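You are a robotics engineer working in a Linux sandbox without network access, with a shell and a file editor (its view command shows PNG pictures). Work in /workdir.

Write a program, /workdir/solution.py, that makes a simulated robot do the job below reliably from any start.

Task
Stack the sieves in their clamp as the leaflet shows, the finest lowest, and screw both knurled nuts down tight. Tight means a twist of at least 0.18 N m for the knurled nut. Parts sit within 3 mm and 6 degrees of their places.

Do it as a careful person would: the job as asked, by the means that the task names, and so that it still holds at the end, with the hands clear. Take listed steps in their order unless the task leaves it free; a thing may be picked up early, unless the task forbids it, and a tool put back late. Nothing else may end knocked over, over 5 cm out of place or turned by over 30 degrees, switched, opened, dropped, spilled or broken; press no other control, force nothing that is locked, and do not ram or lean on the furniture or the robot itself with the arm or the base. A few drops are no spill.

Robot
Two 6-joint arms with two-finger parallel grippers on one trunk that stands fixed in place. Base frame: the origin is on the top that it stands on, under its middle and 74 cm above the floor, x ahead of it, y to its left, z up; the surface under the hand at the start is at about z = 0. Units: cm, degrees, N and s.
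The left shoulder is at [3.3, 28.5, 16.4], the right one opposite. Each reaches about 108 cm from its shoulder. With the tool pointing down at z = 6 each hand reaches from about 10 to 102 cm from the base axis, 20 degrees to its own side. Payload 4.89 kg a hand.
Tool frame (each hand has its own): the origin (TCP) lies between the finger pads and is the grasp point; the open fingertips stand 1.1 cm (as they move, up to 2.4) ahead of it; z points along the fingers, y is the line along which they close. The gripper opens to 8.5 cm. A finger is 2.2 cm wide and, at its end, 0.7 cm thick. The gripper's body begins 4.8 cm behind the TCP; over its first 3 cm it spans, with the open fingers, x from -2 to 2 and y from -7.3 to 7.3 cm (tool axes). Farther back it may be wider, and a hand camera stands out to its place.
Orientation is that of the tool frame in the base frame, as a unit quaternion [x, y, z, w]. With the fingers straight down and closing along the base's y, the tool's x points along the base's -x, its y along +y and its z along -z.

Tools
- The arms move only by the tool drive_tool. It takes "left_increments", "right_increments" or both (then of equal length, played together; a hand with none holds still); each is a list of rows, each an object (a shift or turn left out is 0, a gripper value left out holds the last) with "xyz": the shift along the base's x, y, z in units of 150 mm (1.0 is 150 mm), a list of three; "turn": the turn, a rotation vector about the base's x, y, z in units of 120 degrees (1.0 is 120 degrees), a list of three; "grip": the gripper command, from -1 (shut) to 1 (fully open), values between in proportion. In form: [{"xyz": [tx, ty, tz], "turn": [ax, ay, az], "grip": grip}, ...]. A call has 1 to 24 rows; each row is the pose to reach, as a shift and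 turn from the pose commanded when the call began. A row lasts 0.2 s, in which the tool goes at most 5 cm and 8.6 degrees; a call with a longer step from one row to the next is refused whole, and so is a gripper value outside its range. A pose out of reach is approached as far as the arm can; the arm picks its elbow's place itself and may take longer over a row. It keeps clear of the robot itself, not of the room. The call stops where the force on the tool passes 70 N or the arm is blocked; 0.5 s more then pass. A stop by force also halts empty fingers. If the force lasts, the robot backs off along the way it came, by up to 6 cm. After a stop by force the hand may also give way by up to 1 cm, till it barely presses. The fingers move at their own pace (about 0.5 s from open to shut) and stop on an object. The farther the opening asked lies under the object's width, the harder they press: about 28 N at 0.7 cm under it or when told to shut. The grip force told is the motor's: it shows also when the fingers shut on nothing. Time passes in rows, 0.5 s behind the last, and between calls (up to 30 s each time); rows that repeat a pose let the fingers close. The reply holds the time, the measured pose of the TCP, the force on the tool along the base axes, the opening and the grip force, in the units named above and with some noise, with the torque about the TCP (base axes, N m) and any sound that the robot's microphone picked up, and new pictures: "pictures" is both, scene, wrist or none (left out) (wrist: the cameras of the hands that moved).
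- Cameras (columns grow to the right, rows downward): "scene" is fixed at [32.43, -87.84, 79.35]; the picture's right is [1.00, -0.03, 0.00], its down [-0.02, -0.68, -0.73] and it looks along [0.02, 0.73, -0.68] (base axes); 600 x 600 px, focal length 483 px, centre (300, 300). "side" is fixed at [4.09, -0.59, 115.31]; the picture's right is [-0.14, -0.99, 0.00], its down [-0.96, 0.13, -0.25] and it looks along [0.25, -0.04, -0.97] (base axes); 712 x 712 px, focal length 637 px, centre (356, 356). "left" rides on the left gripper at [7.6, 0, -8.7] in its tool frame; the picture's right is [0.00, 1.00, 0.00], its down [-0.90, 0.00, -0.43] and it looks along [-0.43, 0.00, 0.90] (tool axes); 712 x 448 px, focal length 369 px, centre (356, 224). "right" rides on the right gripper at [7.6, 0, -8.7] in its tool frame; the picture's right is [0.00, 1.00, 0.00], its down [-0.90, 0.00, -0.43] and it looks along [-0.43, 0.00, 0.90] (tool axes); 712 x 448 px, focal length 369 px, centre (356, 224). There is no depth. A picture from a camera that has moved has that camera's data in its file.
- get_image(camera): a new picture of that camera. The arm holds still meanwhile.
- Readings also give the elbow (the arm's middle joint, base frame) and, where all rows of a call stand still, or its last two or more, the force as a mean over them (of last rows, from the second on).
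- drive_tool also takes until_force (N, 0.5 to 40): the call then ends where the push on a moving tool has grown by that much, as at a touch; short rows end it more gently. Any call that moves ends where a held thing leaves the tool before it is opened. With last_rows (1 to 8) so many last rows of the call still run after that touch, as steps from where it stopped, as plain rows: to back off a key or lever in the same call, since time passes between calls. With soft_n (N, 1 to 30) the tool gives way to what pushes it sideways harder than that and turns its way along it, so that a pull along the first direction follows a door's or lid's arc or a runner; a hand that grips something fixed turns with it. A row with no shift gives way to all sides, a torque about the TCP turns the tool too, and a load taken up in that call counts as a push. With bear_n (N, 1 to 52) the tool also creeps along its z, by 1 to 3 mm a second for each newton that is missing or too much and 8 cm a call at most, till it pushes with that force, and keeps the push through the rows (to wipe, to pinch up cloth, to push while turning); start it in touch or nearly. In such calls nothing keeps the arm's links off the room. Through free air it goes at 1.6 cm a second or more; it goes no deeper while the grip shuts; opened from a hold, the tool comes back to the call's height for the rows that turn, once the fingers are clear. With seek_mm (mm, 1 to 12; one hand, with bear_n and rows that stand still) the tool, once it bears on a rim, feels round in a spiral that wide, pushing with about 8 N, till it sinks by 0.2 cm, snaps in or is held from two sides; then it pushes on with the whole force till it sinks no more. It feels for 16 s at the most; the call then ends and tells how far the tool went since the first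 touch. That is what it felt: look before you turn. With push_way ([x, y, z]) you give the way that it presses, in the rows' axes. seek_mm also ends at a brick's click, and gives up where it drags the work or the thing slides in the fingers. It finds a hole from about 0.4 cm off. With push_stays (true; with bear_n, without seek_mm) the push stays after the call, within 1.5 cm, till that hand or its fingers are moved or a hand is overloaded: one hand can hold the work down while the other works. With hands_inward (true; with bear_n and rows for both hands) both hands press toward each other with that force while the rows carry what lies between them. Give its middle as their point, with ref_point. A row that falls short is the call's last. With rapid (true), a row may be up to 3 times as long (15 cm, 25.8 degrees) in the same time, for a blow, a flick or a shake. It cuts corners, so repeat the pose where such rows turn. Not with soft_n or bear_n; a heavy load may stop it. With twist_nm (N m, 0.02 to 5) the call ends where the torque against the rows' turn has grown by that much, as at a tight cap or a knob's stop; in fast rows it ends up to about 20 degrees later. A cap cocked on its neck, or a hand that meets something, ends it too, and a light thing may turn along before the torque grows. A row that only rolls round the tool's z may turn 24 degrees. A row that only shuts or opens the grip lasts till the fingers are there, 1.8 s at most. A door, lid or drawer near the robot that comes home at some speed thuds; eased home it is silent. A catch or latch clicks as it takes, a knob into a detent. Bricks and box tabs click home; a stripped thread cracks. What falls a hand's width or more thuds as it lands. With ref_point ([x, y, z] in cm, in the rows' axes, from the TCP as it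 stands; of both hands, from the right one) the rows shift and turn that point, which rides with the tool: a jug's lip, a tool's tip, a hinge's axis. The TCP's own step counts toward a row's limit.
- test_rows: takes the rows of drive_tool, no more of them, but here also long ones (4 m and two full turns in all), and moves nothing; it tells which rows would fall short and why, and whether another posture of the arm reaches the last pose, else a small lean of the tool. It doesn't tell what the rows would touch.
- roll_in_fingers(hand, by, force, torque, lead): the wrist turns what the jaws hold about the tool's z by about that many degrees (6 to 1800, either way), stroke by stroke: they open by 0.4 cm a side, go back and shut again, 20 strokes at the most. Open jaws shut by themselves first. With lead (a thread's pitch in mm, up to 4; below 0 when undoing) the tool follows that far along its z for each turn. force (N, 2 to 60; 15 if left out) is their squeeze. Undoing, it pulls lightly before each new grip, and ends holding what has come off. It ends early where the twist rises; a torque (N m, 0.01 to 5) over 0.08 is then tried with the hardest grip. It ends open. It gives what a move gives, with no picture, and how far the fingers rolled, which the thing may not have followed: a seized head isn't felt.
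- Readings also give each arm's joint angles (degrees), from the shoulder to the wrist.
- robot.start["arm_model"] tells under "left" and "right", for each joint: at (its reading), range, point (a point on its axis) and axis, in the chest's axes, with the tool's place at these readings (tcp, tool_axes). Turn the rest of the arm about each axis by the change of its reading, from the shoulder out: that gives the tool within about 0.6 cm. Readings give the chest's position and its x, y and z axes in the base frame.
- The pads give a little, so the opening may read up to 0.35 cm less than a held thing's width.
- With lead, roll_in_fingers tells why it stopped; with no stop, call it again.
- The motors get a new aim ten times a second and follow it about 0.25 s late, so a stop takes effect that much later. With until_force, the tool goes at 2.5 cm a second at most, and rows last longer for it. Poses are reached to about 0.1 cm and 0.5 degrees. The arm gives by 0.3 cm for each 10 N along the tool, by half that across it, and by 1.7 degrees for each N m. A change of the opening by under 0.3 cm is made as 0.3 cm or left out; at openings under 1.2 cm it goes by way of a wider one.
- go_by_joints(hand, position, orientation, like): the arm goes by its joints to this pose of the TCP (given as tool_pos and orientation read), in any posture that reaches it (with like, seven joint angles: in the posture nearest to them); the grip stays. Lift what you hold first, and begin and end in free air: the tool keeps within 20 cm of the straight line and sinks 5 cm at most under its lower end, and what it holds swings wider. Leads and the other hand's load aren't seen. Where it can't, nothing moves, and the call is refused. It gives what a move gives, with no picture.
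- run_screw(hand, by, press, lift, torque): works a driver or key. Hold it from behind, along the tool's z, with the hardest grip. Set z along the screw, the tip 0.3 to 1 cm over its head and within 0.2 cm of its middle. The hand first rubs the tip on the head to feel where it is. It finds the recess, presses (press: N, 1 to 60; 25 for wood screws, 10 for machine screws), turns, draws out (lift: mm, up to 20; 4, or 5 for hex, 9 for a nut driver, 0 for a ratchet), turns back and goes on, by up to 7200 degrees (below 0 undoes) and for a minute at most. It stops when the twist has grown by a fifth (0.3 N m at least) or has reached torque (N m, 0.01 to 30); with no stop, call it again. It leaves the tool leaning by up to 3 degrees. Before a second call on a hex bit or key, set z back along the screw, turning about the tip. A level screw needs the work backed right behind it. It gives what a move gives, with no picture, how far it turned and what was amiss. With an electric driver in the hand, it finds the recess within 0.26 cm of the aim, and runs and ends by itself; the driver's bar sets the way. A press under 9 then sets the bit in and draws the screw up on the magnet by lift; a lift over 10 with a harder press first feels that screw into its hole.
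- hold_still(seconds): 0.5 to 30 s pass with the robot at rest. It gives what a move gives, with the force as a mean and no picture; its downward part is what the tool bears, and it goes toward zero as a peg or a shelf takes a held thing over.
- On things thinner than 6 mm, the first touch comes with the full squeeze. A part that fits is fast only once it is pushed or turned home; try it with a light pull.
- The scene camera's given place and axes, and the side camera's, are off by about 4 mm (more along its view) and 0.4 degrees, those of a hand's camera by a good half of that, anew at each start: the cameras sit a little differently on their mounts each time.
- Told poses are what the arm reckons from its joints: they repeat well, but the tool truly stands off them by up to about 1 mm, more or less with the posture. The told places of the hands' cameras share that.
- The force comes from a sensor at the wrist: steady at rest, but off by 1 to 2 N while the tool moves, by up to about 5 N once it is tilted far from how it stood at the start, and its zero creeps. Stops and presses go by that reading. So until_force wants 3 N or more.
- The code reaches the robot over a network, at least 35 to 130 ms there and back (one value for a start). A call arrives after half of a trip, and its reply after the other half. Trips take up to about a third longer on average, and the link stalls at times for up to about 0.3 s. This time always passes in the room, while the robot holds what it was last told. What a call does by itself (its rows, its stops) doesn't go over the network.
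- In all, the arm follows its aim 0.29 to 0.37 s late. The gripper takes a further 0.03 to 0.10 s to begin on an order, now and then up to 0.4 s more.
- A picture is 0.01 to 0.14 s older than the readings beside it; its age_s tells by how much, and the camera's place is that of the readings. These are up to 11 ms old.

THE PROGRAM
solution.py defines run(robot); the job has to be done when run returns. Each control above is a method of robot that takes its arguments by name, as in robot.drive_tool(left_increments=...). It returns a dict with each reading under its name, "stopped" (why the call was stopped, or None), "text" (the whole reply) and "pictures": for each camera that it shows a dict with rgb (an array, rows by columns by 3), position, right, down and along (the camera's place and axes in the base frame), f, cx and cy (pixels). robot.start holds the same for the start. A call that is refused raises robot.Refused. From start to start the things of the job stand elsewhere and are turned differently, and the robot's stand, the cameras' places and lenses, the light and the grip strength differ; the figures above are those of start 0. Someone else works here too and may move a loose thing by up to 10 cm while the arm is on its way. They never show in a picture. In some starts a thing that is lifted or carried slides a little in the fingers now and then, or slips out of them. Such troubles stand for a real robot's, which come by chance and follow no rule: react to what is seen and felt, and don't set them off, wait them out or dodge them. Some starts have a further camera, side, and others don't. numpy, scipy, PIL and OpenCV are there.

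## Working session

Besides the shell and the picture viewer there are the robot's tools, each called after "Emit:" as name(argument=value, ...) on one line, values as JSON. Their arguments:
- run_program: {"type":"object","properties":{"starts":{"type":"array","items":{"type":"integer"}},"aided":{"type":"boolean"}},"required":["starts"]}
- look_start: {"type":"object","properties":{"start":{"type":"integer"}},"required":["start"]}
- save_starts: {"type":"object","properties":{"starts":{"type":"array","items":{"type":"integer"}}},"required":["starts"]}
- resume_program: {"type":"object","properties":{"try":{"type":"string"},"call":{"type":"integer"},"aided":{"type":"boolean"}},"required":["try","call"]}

Start 0 reads:
time_s: 0.0
left_tool_pos: [52.78, 19.11, 36.6]
left_orientation: [0.0, 1.0, 0.0, 0.0]
left_wrist_force: [0.0, 0.0, 0.0]
left_moment: [0.0, 0.0, 0.0]
left_grip_width: 8.52
left_grip_force: 0.1
left_joint angles: [11.1, 1.6, 0.0, 85.6, 87.2, 90.0, 11.2]
left_elbow: [6.99, 41.1, 58.91]
right_tool_pos: [65.06, -47.02, 31.15]
right_orientation: [0.001, 1.0, 0.0, 0.0]
right_wrist_force: [0.0, 0.0, 0.0]
right_moment: [0.0, 0.0, 0.0]
right_grip_width: 8.52
right_grip_force: 0.1
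right_joint angles: [-17.9, 11.7, 0.0, 82.2, 93.9, 90.0, -17.8]
right_elbow: [14.41, -44.0, 57.99]
chest position: [0.01, -0.02, 16.39]
chest axes: [[1.0, -0.0004, 0.0], [0.0004, 1.0, 0.0], [0.0, 0.0, 1.0]]
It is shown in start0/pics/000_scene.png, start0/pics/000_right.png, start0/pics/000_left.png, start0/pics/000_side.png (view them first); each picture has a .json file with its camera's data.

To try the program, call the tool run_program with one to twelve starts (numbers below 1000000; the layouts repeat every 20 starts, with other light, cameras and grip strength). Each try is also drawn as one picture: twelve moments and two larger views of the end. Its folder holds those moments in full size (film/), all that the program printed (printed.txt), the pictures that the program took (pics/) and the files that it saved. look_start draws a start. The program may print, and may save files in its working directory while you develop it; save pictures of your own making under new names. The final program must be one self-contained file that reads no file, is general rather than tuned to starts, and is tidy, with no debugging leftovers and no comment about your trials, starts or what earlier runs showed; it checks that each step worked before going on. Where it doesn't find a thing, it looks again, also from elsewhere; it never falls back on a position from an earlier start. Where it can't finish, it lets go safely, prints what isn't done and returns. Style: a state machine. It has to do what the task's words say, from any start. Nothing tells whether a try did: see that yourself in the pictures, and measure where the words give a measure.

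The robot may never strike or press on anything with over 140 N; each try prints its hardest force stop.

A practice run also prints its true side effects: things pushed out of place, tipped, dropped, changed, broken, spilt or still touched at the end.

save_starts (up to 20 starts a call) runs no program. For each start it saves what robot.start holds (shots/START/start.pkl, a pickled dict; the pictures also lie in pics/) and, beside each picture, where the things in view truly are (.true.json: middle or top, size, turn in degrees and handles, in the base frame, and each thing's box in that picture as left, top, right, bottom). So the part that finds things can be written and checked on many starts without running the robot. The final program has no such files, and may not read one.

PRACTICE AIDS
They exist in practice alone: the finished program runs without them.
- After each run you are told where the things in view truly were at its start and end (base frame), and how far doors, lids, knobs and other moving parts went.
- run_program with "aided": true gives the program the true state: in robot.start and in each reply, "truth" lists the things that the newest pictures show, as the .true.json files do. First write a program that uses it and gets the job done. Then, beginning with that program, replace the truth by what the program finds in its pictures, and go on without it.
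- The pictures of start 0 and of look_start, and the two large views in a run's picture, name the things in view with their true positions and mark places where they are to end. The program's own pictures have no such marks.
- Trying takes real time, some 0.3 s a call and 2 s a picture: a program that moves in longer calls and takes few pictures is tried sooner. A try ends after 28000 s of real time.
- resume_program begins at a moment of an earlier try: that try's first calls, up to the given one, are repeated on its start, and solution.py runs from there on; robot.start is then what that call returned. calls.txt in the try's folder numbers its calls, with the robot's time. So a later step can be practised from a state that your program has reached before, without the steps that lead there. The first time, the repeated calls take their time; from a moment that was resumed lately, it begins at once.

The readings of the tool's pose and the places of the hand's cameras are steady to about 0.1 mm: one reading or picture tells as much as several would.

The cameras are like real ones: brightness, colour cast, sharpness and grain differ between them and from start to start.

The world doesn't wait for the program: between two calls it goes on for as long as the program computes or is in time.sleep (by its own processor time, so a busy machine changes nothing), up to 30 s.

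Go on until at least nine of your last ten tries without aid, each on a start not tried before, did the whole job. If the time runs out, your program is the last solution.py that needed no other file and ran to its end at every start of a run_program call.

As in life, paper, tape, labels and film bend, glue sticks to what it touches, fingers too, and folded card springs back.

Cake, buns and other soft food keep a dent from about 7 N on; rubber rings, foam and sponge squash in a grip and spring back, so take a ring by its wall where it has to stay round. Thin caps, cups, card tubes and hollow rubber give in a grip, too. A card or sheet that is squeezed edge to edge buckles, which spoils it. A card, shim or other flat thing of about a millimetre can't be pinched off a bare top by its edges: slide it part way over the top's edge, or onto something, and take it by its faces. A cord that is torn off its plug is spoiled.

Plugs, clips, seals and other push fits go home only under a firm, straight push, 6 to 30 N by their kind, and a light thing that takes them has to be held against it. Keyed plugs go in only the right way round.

```bash
cd /workdir; ls -laR . | head -60; for f in start0/pics/*.json; do echo $f; cat $f; echo; done; nproc; python3 -c "import numpy, scipy, cv2, PIL; print(numpy.__version__, scipy.__version__, cv2.__version__, PIL.__version__)"; python3 --version
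```

```text
.:
total 16
drwxr-xr-x  4 agent agent 4096 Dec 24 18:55 .
drwxr-xr-x 22 root  root  4096 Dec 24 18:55 ..
drwxr-xr-x  2 agent agent 4096 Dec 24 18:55 pics
drwxr-xr-x  3 agent agent 4096 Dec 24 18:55 start0

./pics:
total 8
drwxr-xr-x 2 agent agent 4096 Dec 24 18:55 .
drwxr-xr-x 4 agent agent 4096 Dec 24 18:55 ..

./start0:
total 12
drwxr-xr-x 3 agent agent 4096 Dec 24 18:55 .
drwxr-xr-x 4 agent agent 4096 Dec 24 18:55 ..
drwxr-xr-x 2 agent agent 4096 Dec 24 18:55 pics

./start0/pics:
total 1868
drwxr-xr-x 2 agent agent   4096 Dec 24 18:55 .
drwxr-xr-x 3 agent agent   4096 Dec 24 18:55 ..
-rw-r--r-- 1 agent agent    191 Jan  1  1970 000_left.json
-rw-r--r-- 1 agent agent 376561 Jan  1  1970 000_left.png
-rw-r--r-- 1 agent agent    194 Jan  1  1970 000_right.json
-rw-r--r-- 1 agent agent 449694 Jan  1  1970 000_right.png
-rw-r--r-- 1 agent agent    196 Jan  1  1970 000_scene.json
-rw-r--r-- 1 agent agent 483456 Jan  1  1970 000_scene.png
-rw-r--r-- 1 agent agent    193 Jan  1  1970 000_side.json
-rw-r--r-- 1 agent agent 571055 Jan  1  1970 000_side.png
start0/pics/000_left.json
{"position": [45.17, 19.04, 45.26], "right": [-0.0, 1.0, -0.0004], "down": [0.9025, 0.0002, 0.4306], "along": [0.4306, -0.0003, -0.9025], "f": 368.9, "cx": 356.0, "cy": 224.0, "age_s": 0.039}
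start0/pics/000_right.json
{"position": [57.45, -46.92, 39.89], "right": [0.0023, 1.0, 0.0008], "down": [0.9021, -0.0024, 0.4314], "along": [0.4314, -0.0003, -0.9021], "f": 368.9, "cx": 356.0, "cy": 224.0, "age_s": 0.038}
start0/pics/000_scene.json
{"position": [32.43, -87.84, 79.35], "right": [0.9996, -0.0289, 0.0], "down": [-0.0196, -0.6794, -0.7335], "along": [0.0212, 0.7332, -0.6797], "f": 483.0, "cx": 300.0, "cy": 300.0, "age_s": 0.105}
start0/pics/000_side.json
{"position": [4.09, -0.59, 115.31], "right": [-0.1386, -0.9904, 0.0], "down": [-0.9583, 0.1341, -0.2524], "along": [0.25, -0.035, -0.9676], "f": 637.0, "cx": 356.0, "cy": 356.0, "age_s": 0.092}
2
2.3.5 1.16.1 4.12.0 12.3.0
Python 3.13.15
```

View /workdir/start0/pics/000_scene.png

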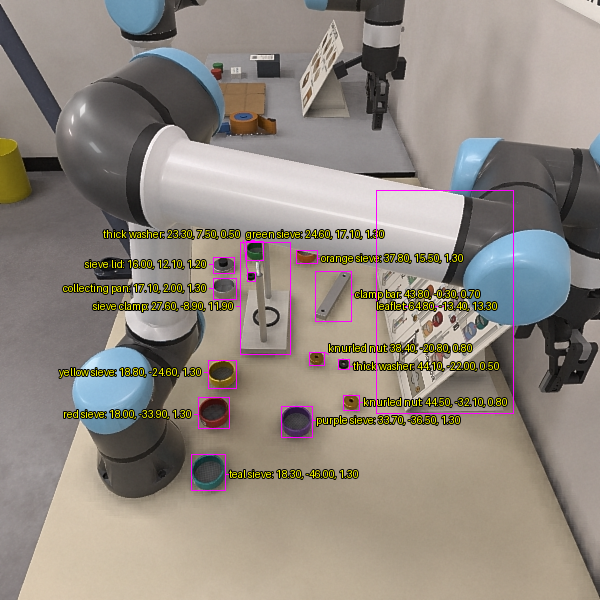

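View /workdir/start0/pics/000_right.png

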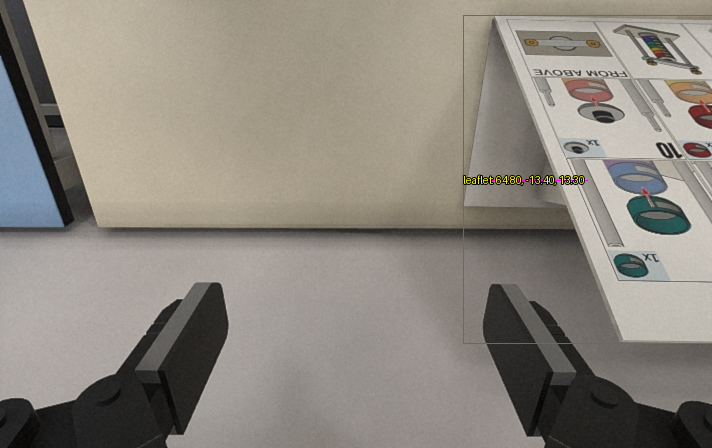

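View /workdir/start0/pics/000_left.png

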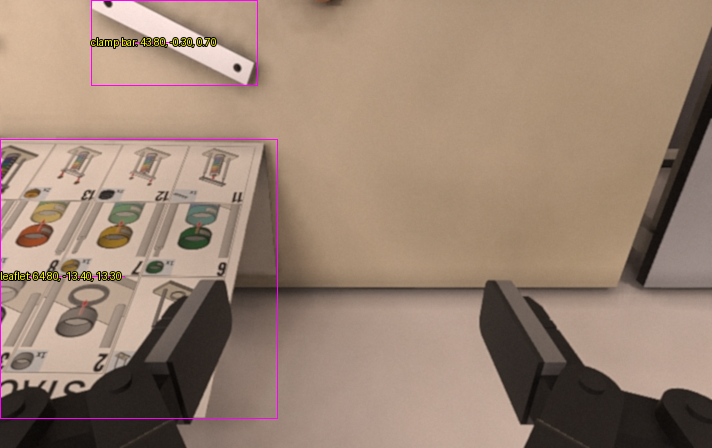

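View /workdir/start0/pics/000_side.png

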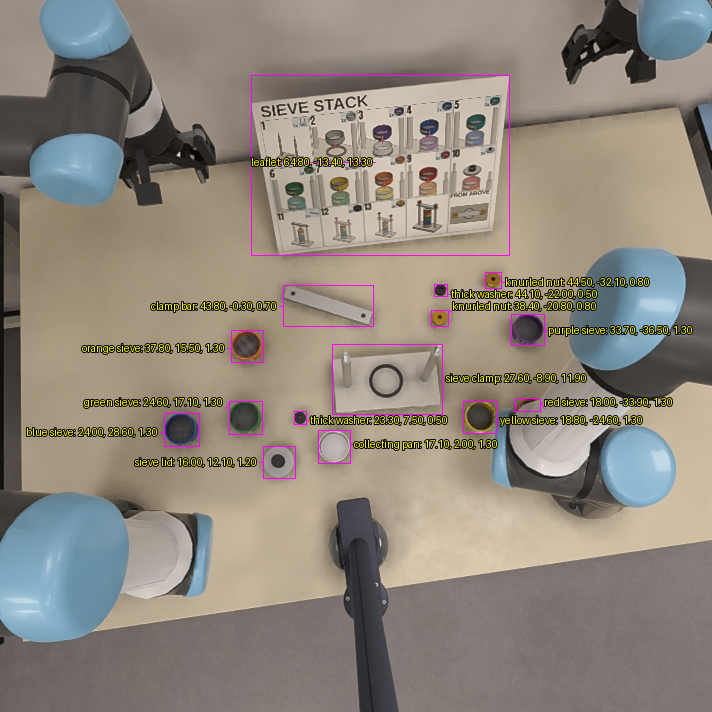

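Emit:
save_starts(starts=[0,1,2,3,4,5,6,7,8,9,10,11,12,13,14,15,16,17,18,19])

```text
shots/0: start.pkl, pics/000_scene.true.json, pics/000_right.true.json, pics/000_left.true.json, pics/000_side.true.json
shots/1: start.pkl, pics/000_scene.true.json, pics/000_right.true.json, pics/000_left.true.json, pics/000_side.true.json
shots/2: start.pkl, pics/000_scene.true.json, pics/000_right.true.json, pics/000_left.true.json, pics/000_side.true.json
shots/3: start.pkl, pics/000_scene.true.json, pics/000_right.true.json, pics/000_left.true.json, pics/000_side.true.json
shots/4: start.pkl, pics/000_scene.true.json, pics/000_right.true.json, pics/000_left.true.json, pics/000_side.true.json
shots/5: start.pkl, pics/000_scene.true.json, pics/000_right.true.json, pics/000_left.true.json, pics/000_side.true.json
shots/6: start.pkl, pics/000_scene.true.json, pics/000_right.true.json, pics/000_left.true.json, pics/000_side.true.json
shots/7: start.pkl, pics/000_scene.true.json, pics/000_right.true.json, pics/000_left.true.json, pics/000_side.true.json
shots/8: start.pkl, pics/000_scene.true.json, pics/000_right.true.json, pics/000_left.true.json, pics/000_side.true.json
shots/9: start.pkl, pics/000_scene.true.json, pics/000_right.true.json, pics/000_left.true.json, pics/000_side.true.json
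shots/10: start.pkl, pics/000_scene.true.json, pics/000_right.true.json, pics/000_left.true.json, pics/000_side.true.json
shots/11: start.pkl, pics/000_scene.true.json, pics/000_right.true.json, pics/000_left.true.json, pics/000_side.true.json
shots/12: start.pkl, pics/000_scene.true.json, pics/000_right.true.json, pics/000_left.true.json, pics/000_side.true.json
shots/13: start.pkl, pics/000_scene.true.json, pics/000_right.true.json, pics/000_left.true.json, pics/000_side.true.json
shots/14: start.pkl, pics/000_scene.true.json, pics/000_right.true.json, pics/000_left.true.json, pics/000_side.true.json
shots/15: start.pkl, pics/000_scene.true.json, pics/000_right.true.json, pics/000_left.true.json, pics/000_side.true.json
shots/16: start.pkl, pics/000_scene.true.json, pics/000_right.true.json, pics/000_left.true.json, pics/000_side.true.json
shots/17: start.pkl, pics/000_scene.true.json, pics/000_right.true.json, pics/000_left.true.json, pics/000_side.true.json
shots/18: start.pkl, pics/000_scene.true.json, pics/000_right.true.json, pics/000_left.true.json, pics/000_side.true.json
shots/19: start.pkl, pics/000_scene.true.json, pics/000_right.true.json, pics/000_left.true.json, pics/000_side.true.json
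```

```bash
cd /workdir; ls shots/0 shots/0/pics; cat shots/0/pics/000_side.true.json; echo; python3 -c "
import pickle
d=pickle.load(open('shots/0/start.pkl','rb'))
for k,v in d.items():
    if k=='pictures':
        for c,p in v.items(): print(c,{a:(b if a!='rgb' else b.shape) for a,b in p.items()})
    else: print(k,':',v)
"
```

```text
shots/0:
pics
start.pkl

shots/0/pics:
000_left.json
000_left.png
000_left.true.json
000_right.json
000_right.png
000_right.true.json
000_scene.json
000_scene.png
000_scene.true.json
000_side.json
000_side.png
000_side.true.json
{"time_s": 0.0, "things": [{"name": "sieve clamp", "centre": [27.6, -8.9, 11.9], "size": [19.0, 10.0, 23.8], "yaw": -93.0, "tilt": 0, "foot_top_z": [0.0, 23.8], "box": [332, 344, 442, 414]}, {"name": "collecting pan", "centre": [17.1, 2.0, 1.3], "size": [5.6, 5.6, 2.6], "yaw": -95.0, "tilt": 0, "foot_top_z": [0.0, 2.6], "box": [318, 430, 350, 463]}, {"name": "purple sieve", "centre": [33.7, -36.5, 1.3], "size": [5.6, 5.6, 2.6], "yaw": -120.0, "tilt": 0, "foot_top_z": [0.0, 2.6], "box": [511, 314, 544, 345]}, {"name": "blue sieve", "centre": [24.0, 28.6, 1.3], "size": [5.6, 5.6, 2.6], "yaw": -85.0, "tilt": 0, "foot_top_z": [0.0, 2.6], "box": [164, 413, 199, 446]}, {"name": "teal sieve", "centre": [18.3, -46.0, 1.3], "size": [5.6, 5.6, 2.6], "yaw": -78.0, "tilt": 0, "foot_top_z": [0.0, 2.6]}, {"name": "green sieve", "centre": [24.6, 17.1, 1.3], "size": [5.6, 5.6, 2.6], "yaw": -99.0, "tilt": 0, "foot_top_z": [0.0, 2.6], "box": [229, 401, 262, 434]}, {"name": "yellow sieve", "centre": [18.8, -24.6, 1.3], "size": [5.6, 5.6, 2.6], "yaw": -112.0, "tilt": 0, "foot_top_z": [0.0, 2.6], "box": [463, 401, 496, 433]}, {"name": "orange sieve", "centre": [37.8, 15.5, 1.3], "size": [5.6, 5.6, 2.6], "yaw": -101.0, "tilt": 0,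 "foot_top_z": [0.0, 2.6], "box": [231, 330, 263, 362]}, {"name": "red sieve", "centre": [18.0, -33.9, 1.3], "size": [5.6, 5.6, 2.6], "yaw": -55.0, "tilt": 0, "foot_top_z": [0.0, 2.6], "box": [515, 398, 540, 411]}, {"name": "sieve lid", "centre": [16.0, 12.1, 1.2], "size": [5.6, 5.6, 2.4], "yaw": -116.0, "tilt": 0, "foot_top_z": [0.0, 2.4], "box": [263, 446, 295, 478]}, {"name": "clamp bar", "centre": [43.8, -0.3, 0.7], "size": [17.0, 2.6, 1.4], "yaw": -116.0, "tilt": 0, "foot_top_z": [0.0, 1.4], "box": [283, 285, 373, 326]}, {"name": "thick washer", "centre": [23.3, 7.5, 0.5], "size": [2.2, 2.1, 1.0], "yaw": -118.0, "tilt": 0, "foot_top_z": [0.0, 1.0], "box": [294, 411, 306, 424]}, {"name": "thick washer", "centre": [44.1, -22.0, 0.5], "size": [2.2, 2.1, 1.0], "yaw": -81.0, "tilt": 0, "foot_top_z": [0.0, 1.0], "box": [434, 284, 447, 296]}, {"name": "knurled nut", "centre": [38.4, -20.8, 0.8], "size": [2.9, 2.9, 1.6], "yaw": 178.0, "tilt": 0, "foot_top_z": [0.0, 1.6], "box": [431, 310, 448, 326]}, {"name": "knurled nut", "centre": [44.5, -32.1, 0.8], "size": [2.9, 2.9, 1.6], "yaw": 159.0, "tilt": 0, "foot_top_z": [0.0, 1.6], "box": [485, 272, 501, 288]}, {"name": "leaflet", "centre": [64.8, -13.4, 13.3], "size": [42.0, 19.3, 26.5], "yaw": -91.0, "tilt": 0, "foot_top_z": [0.0, 26.5], "box": [251, 75, 509, 255]}]}
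stopped : None
text : time_s: 0.0
left_tool_pos: [52.78, 19.11, 36.6]
left_orientation: [0.0, 1.0, 0.0, 0.0]
left_wrist_force: [0.0, 0.0, 0.0]
left_moment: [0.0, 0.0, 0.0]
left_grip_width: 8.52
left_grip_force: 0.1
left_joint angles: [11.1, 1.6, 0.0, 85.6, 87.2, 90.0, 11.2]
left_elbow: [6.99, 41.1, 58.91]
right_tool_pos: [65.06, -47.02, 31.15]
right_orientation: [0.001, 1.0, 0.0, 0.0]
right_wrist_force: [0.0, 0.0, 0.0]
right_moment: [0.0, 0.0, 0.0]
right_grip_width: 8.52
right_grip_force: 0.1
right_joint angles: [-17.9, 11.7, 0.0, 82.2, 93.9, 90.0, -17.8]
right_elbow: [14.41, -44.0, 57.99]
chest position: [0.01, -0.02, 16.39]
chest axes: [[1.0, -0.0004, 0.0], [0.0004, 1.0, 0.0], [0.0, 0.0, 1.0]]
time_s : 0.0
left_tool_pos : [52.78, 19.11, 36.6]
left_orientation : [0.0, 1.0, 0.0, 0.0]
left_wrist_force : [0.0, 0.0, 0.0]
left_moment : [0.0, 0.0, 0.0]
left_grip_width : 8.52
left_grip_force : 0.1
left_joint angles : [11.1, 1.6, 0.0, 85.6, 87.2, 90.0, 11.2]
left_elbow : [6.99, 41.1, 58.91]
right_tool_pos : [65.06, -47.02, 31.15]
right_orientation : [0.001, 1.0, 0.0, 0.0]
right_wrist_force : [0.0, 0.0, 0.0]
right_moment : [0.0, 0.0, 0.0]
right_grip_width : 8.52
right_grip_force : 0.1
right_joint angles : [-17.9, 11.7, 0.0, 82.2, 93.9, 90.0, -17.8]
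right_elbow : [14.41, -44.0, 57.99]
chest position : [0.01, -0.02, 16.39]
chest axes : [[1.0, -0.0004, 0.0], [0.0004, 1.0, 0.0], [0.0, 0.0, 1.0]]
scene {'position': array([ 32.43, -87.84,  79.35]), 'right': array([ 0.9996, -0.0289,  0.    ]), 'down': array([-0.0196, -0.6794, -0.7335]), 'along': array([ 0.0212,  0.7332, -0.6797]), 'f': 483.0, 'cx': 300.0, 'cy': 300.0, 'age_s': 0.105, 'rgb': (600, 600, 3)}
right {'position': array([ 57.45, -46.92,  39.89]), 'right': array([2.3e-03, 1.0e+00, 8.0e-04]), 'down': array([ 0.9021, -0.0024,  0.4314]), 'along': array([ 4.314e-01, -3.000e-04, -9.021e-01]), 'f': 368.9, 'cx': 356.0, 'cy': 224.0, 'age_s': 0.038, 'rgb': (448, 712, 3)}
left {'position': array([45.17, 19.04, 45.26]), 'right': array([-0.e+00,  1.e+00, -4.e-04]), 'down': array([9.025e-01, 2.000e-04, 4.306e-01]), 'along': array([ 4.306e-01, -3.000e-04, -9.025e-01]), 'f': 368.9, 'cx': 356.0, 'cy': 224.0, 'age_s': 0.039, 'rgb': (448, 712, 3)}
side {'position': array([  4.09,  -0.59, 115.31]), 'right': array([-0.1386, -0.9904,  0.    ]), 'down': array([-0.9583,  0.1341, -0.2524]), 'along': array([ 0.25  , -0.035 , -0.9676]), 'f': 637.0, 'cx': 356.0, 'cy': 356.0, 'age_s': 0.092, 'rgb': (712, 712, 3)}
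arm_model : {'left': {'at': [11.13, 1.57, 0.0, 85.62, 87.19, 89.97, 11.16], 'range': [[-170.0, 170.0], [-95.0, 112.0], [0.0, 0.0], [2.0, 164.0], [-66.0, 273.0], [-170.0, 170.0], [-175.0, 175.0]], 'point': [[6.0, 42.0, 0.0], [3.34, 28.46, 0.0], [3.34, 28.46, 0.0], [7.01, 41.09, 42.49], [45.43, 33.53, 44.41], [42.97, 21.07, 44.41], [52.79, 19.13, 34.41]], 'axis': [[0.0, 0.0, -1.0], [0.193, 0.9812, 0.0], [0.0, 0.0, 0.0], [0.193, 0.9812, 0.0], [-0.193, -0.9812, 0.0], [0.9812, -0.193, 0.0001], [0.0001, 0.0006, 1.0]], 'slides': [False, False, False, False, False, False, False], 'tcp': [52.79, 19.12, 20.21], 'tool_axes': [[-1.0, -0.0005, 0.0001], [-0.0005, 1.0, -0.0006], [-0.0001, -0.0006, -1.0]]}, 'right': {'at': [-17.92, 11.71, 0.0, 82.18, 93.92, 89.95, -17.81], 'range': [[-170.0, 170.0], [-95.0, 112.0], [0.0, 0.0], [2.0, 164.0], [-66.0, 273.0], [-170.0, 170.0], [-175.0, 175.0]], 'point': [[6.0, -42.0, 0.0], [10.25, -28.87, 0.0], [10.25, -28.87, 0.0], [14.43, -43.99, 41.62], [51.64, -56.02, 38.96], [55.54, -43.94, 38.96], [65.07, -47.01, 28.96]], 'axis': [[0.0, 0.0, 1.0], [0.3077, 0.9515, 0.0], [0.0, 0.0, 0.0], [0.3077, 0.9515, 0.0], [-0.3077, -0.9515, 0.0], [-0.9515, 0.3077, -0.0004], [0.0006, 0.0007, -1.0]], 'slides': [False, False, False, False, False, False, False], 'tcp': [65.07, -47.0, 14.75], 'tool_axes': [[-1.0, 0.0019, -0.0006], [0.0019, 1.0, 0.0007], [0.0006, 0.0007, -1.0]]}}
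```

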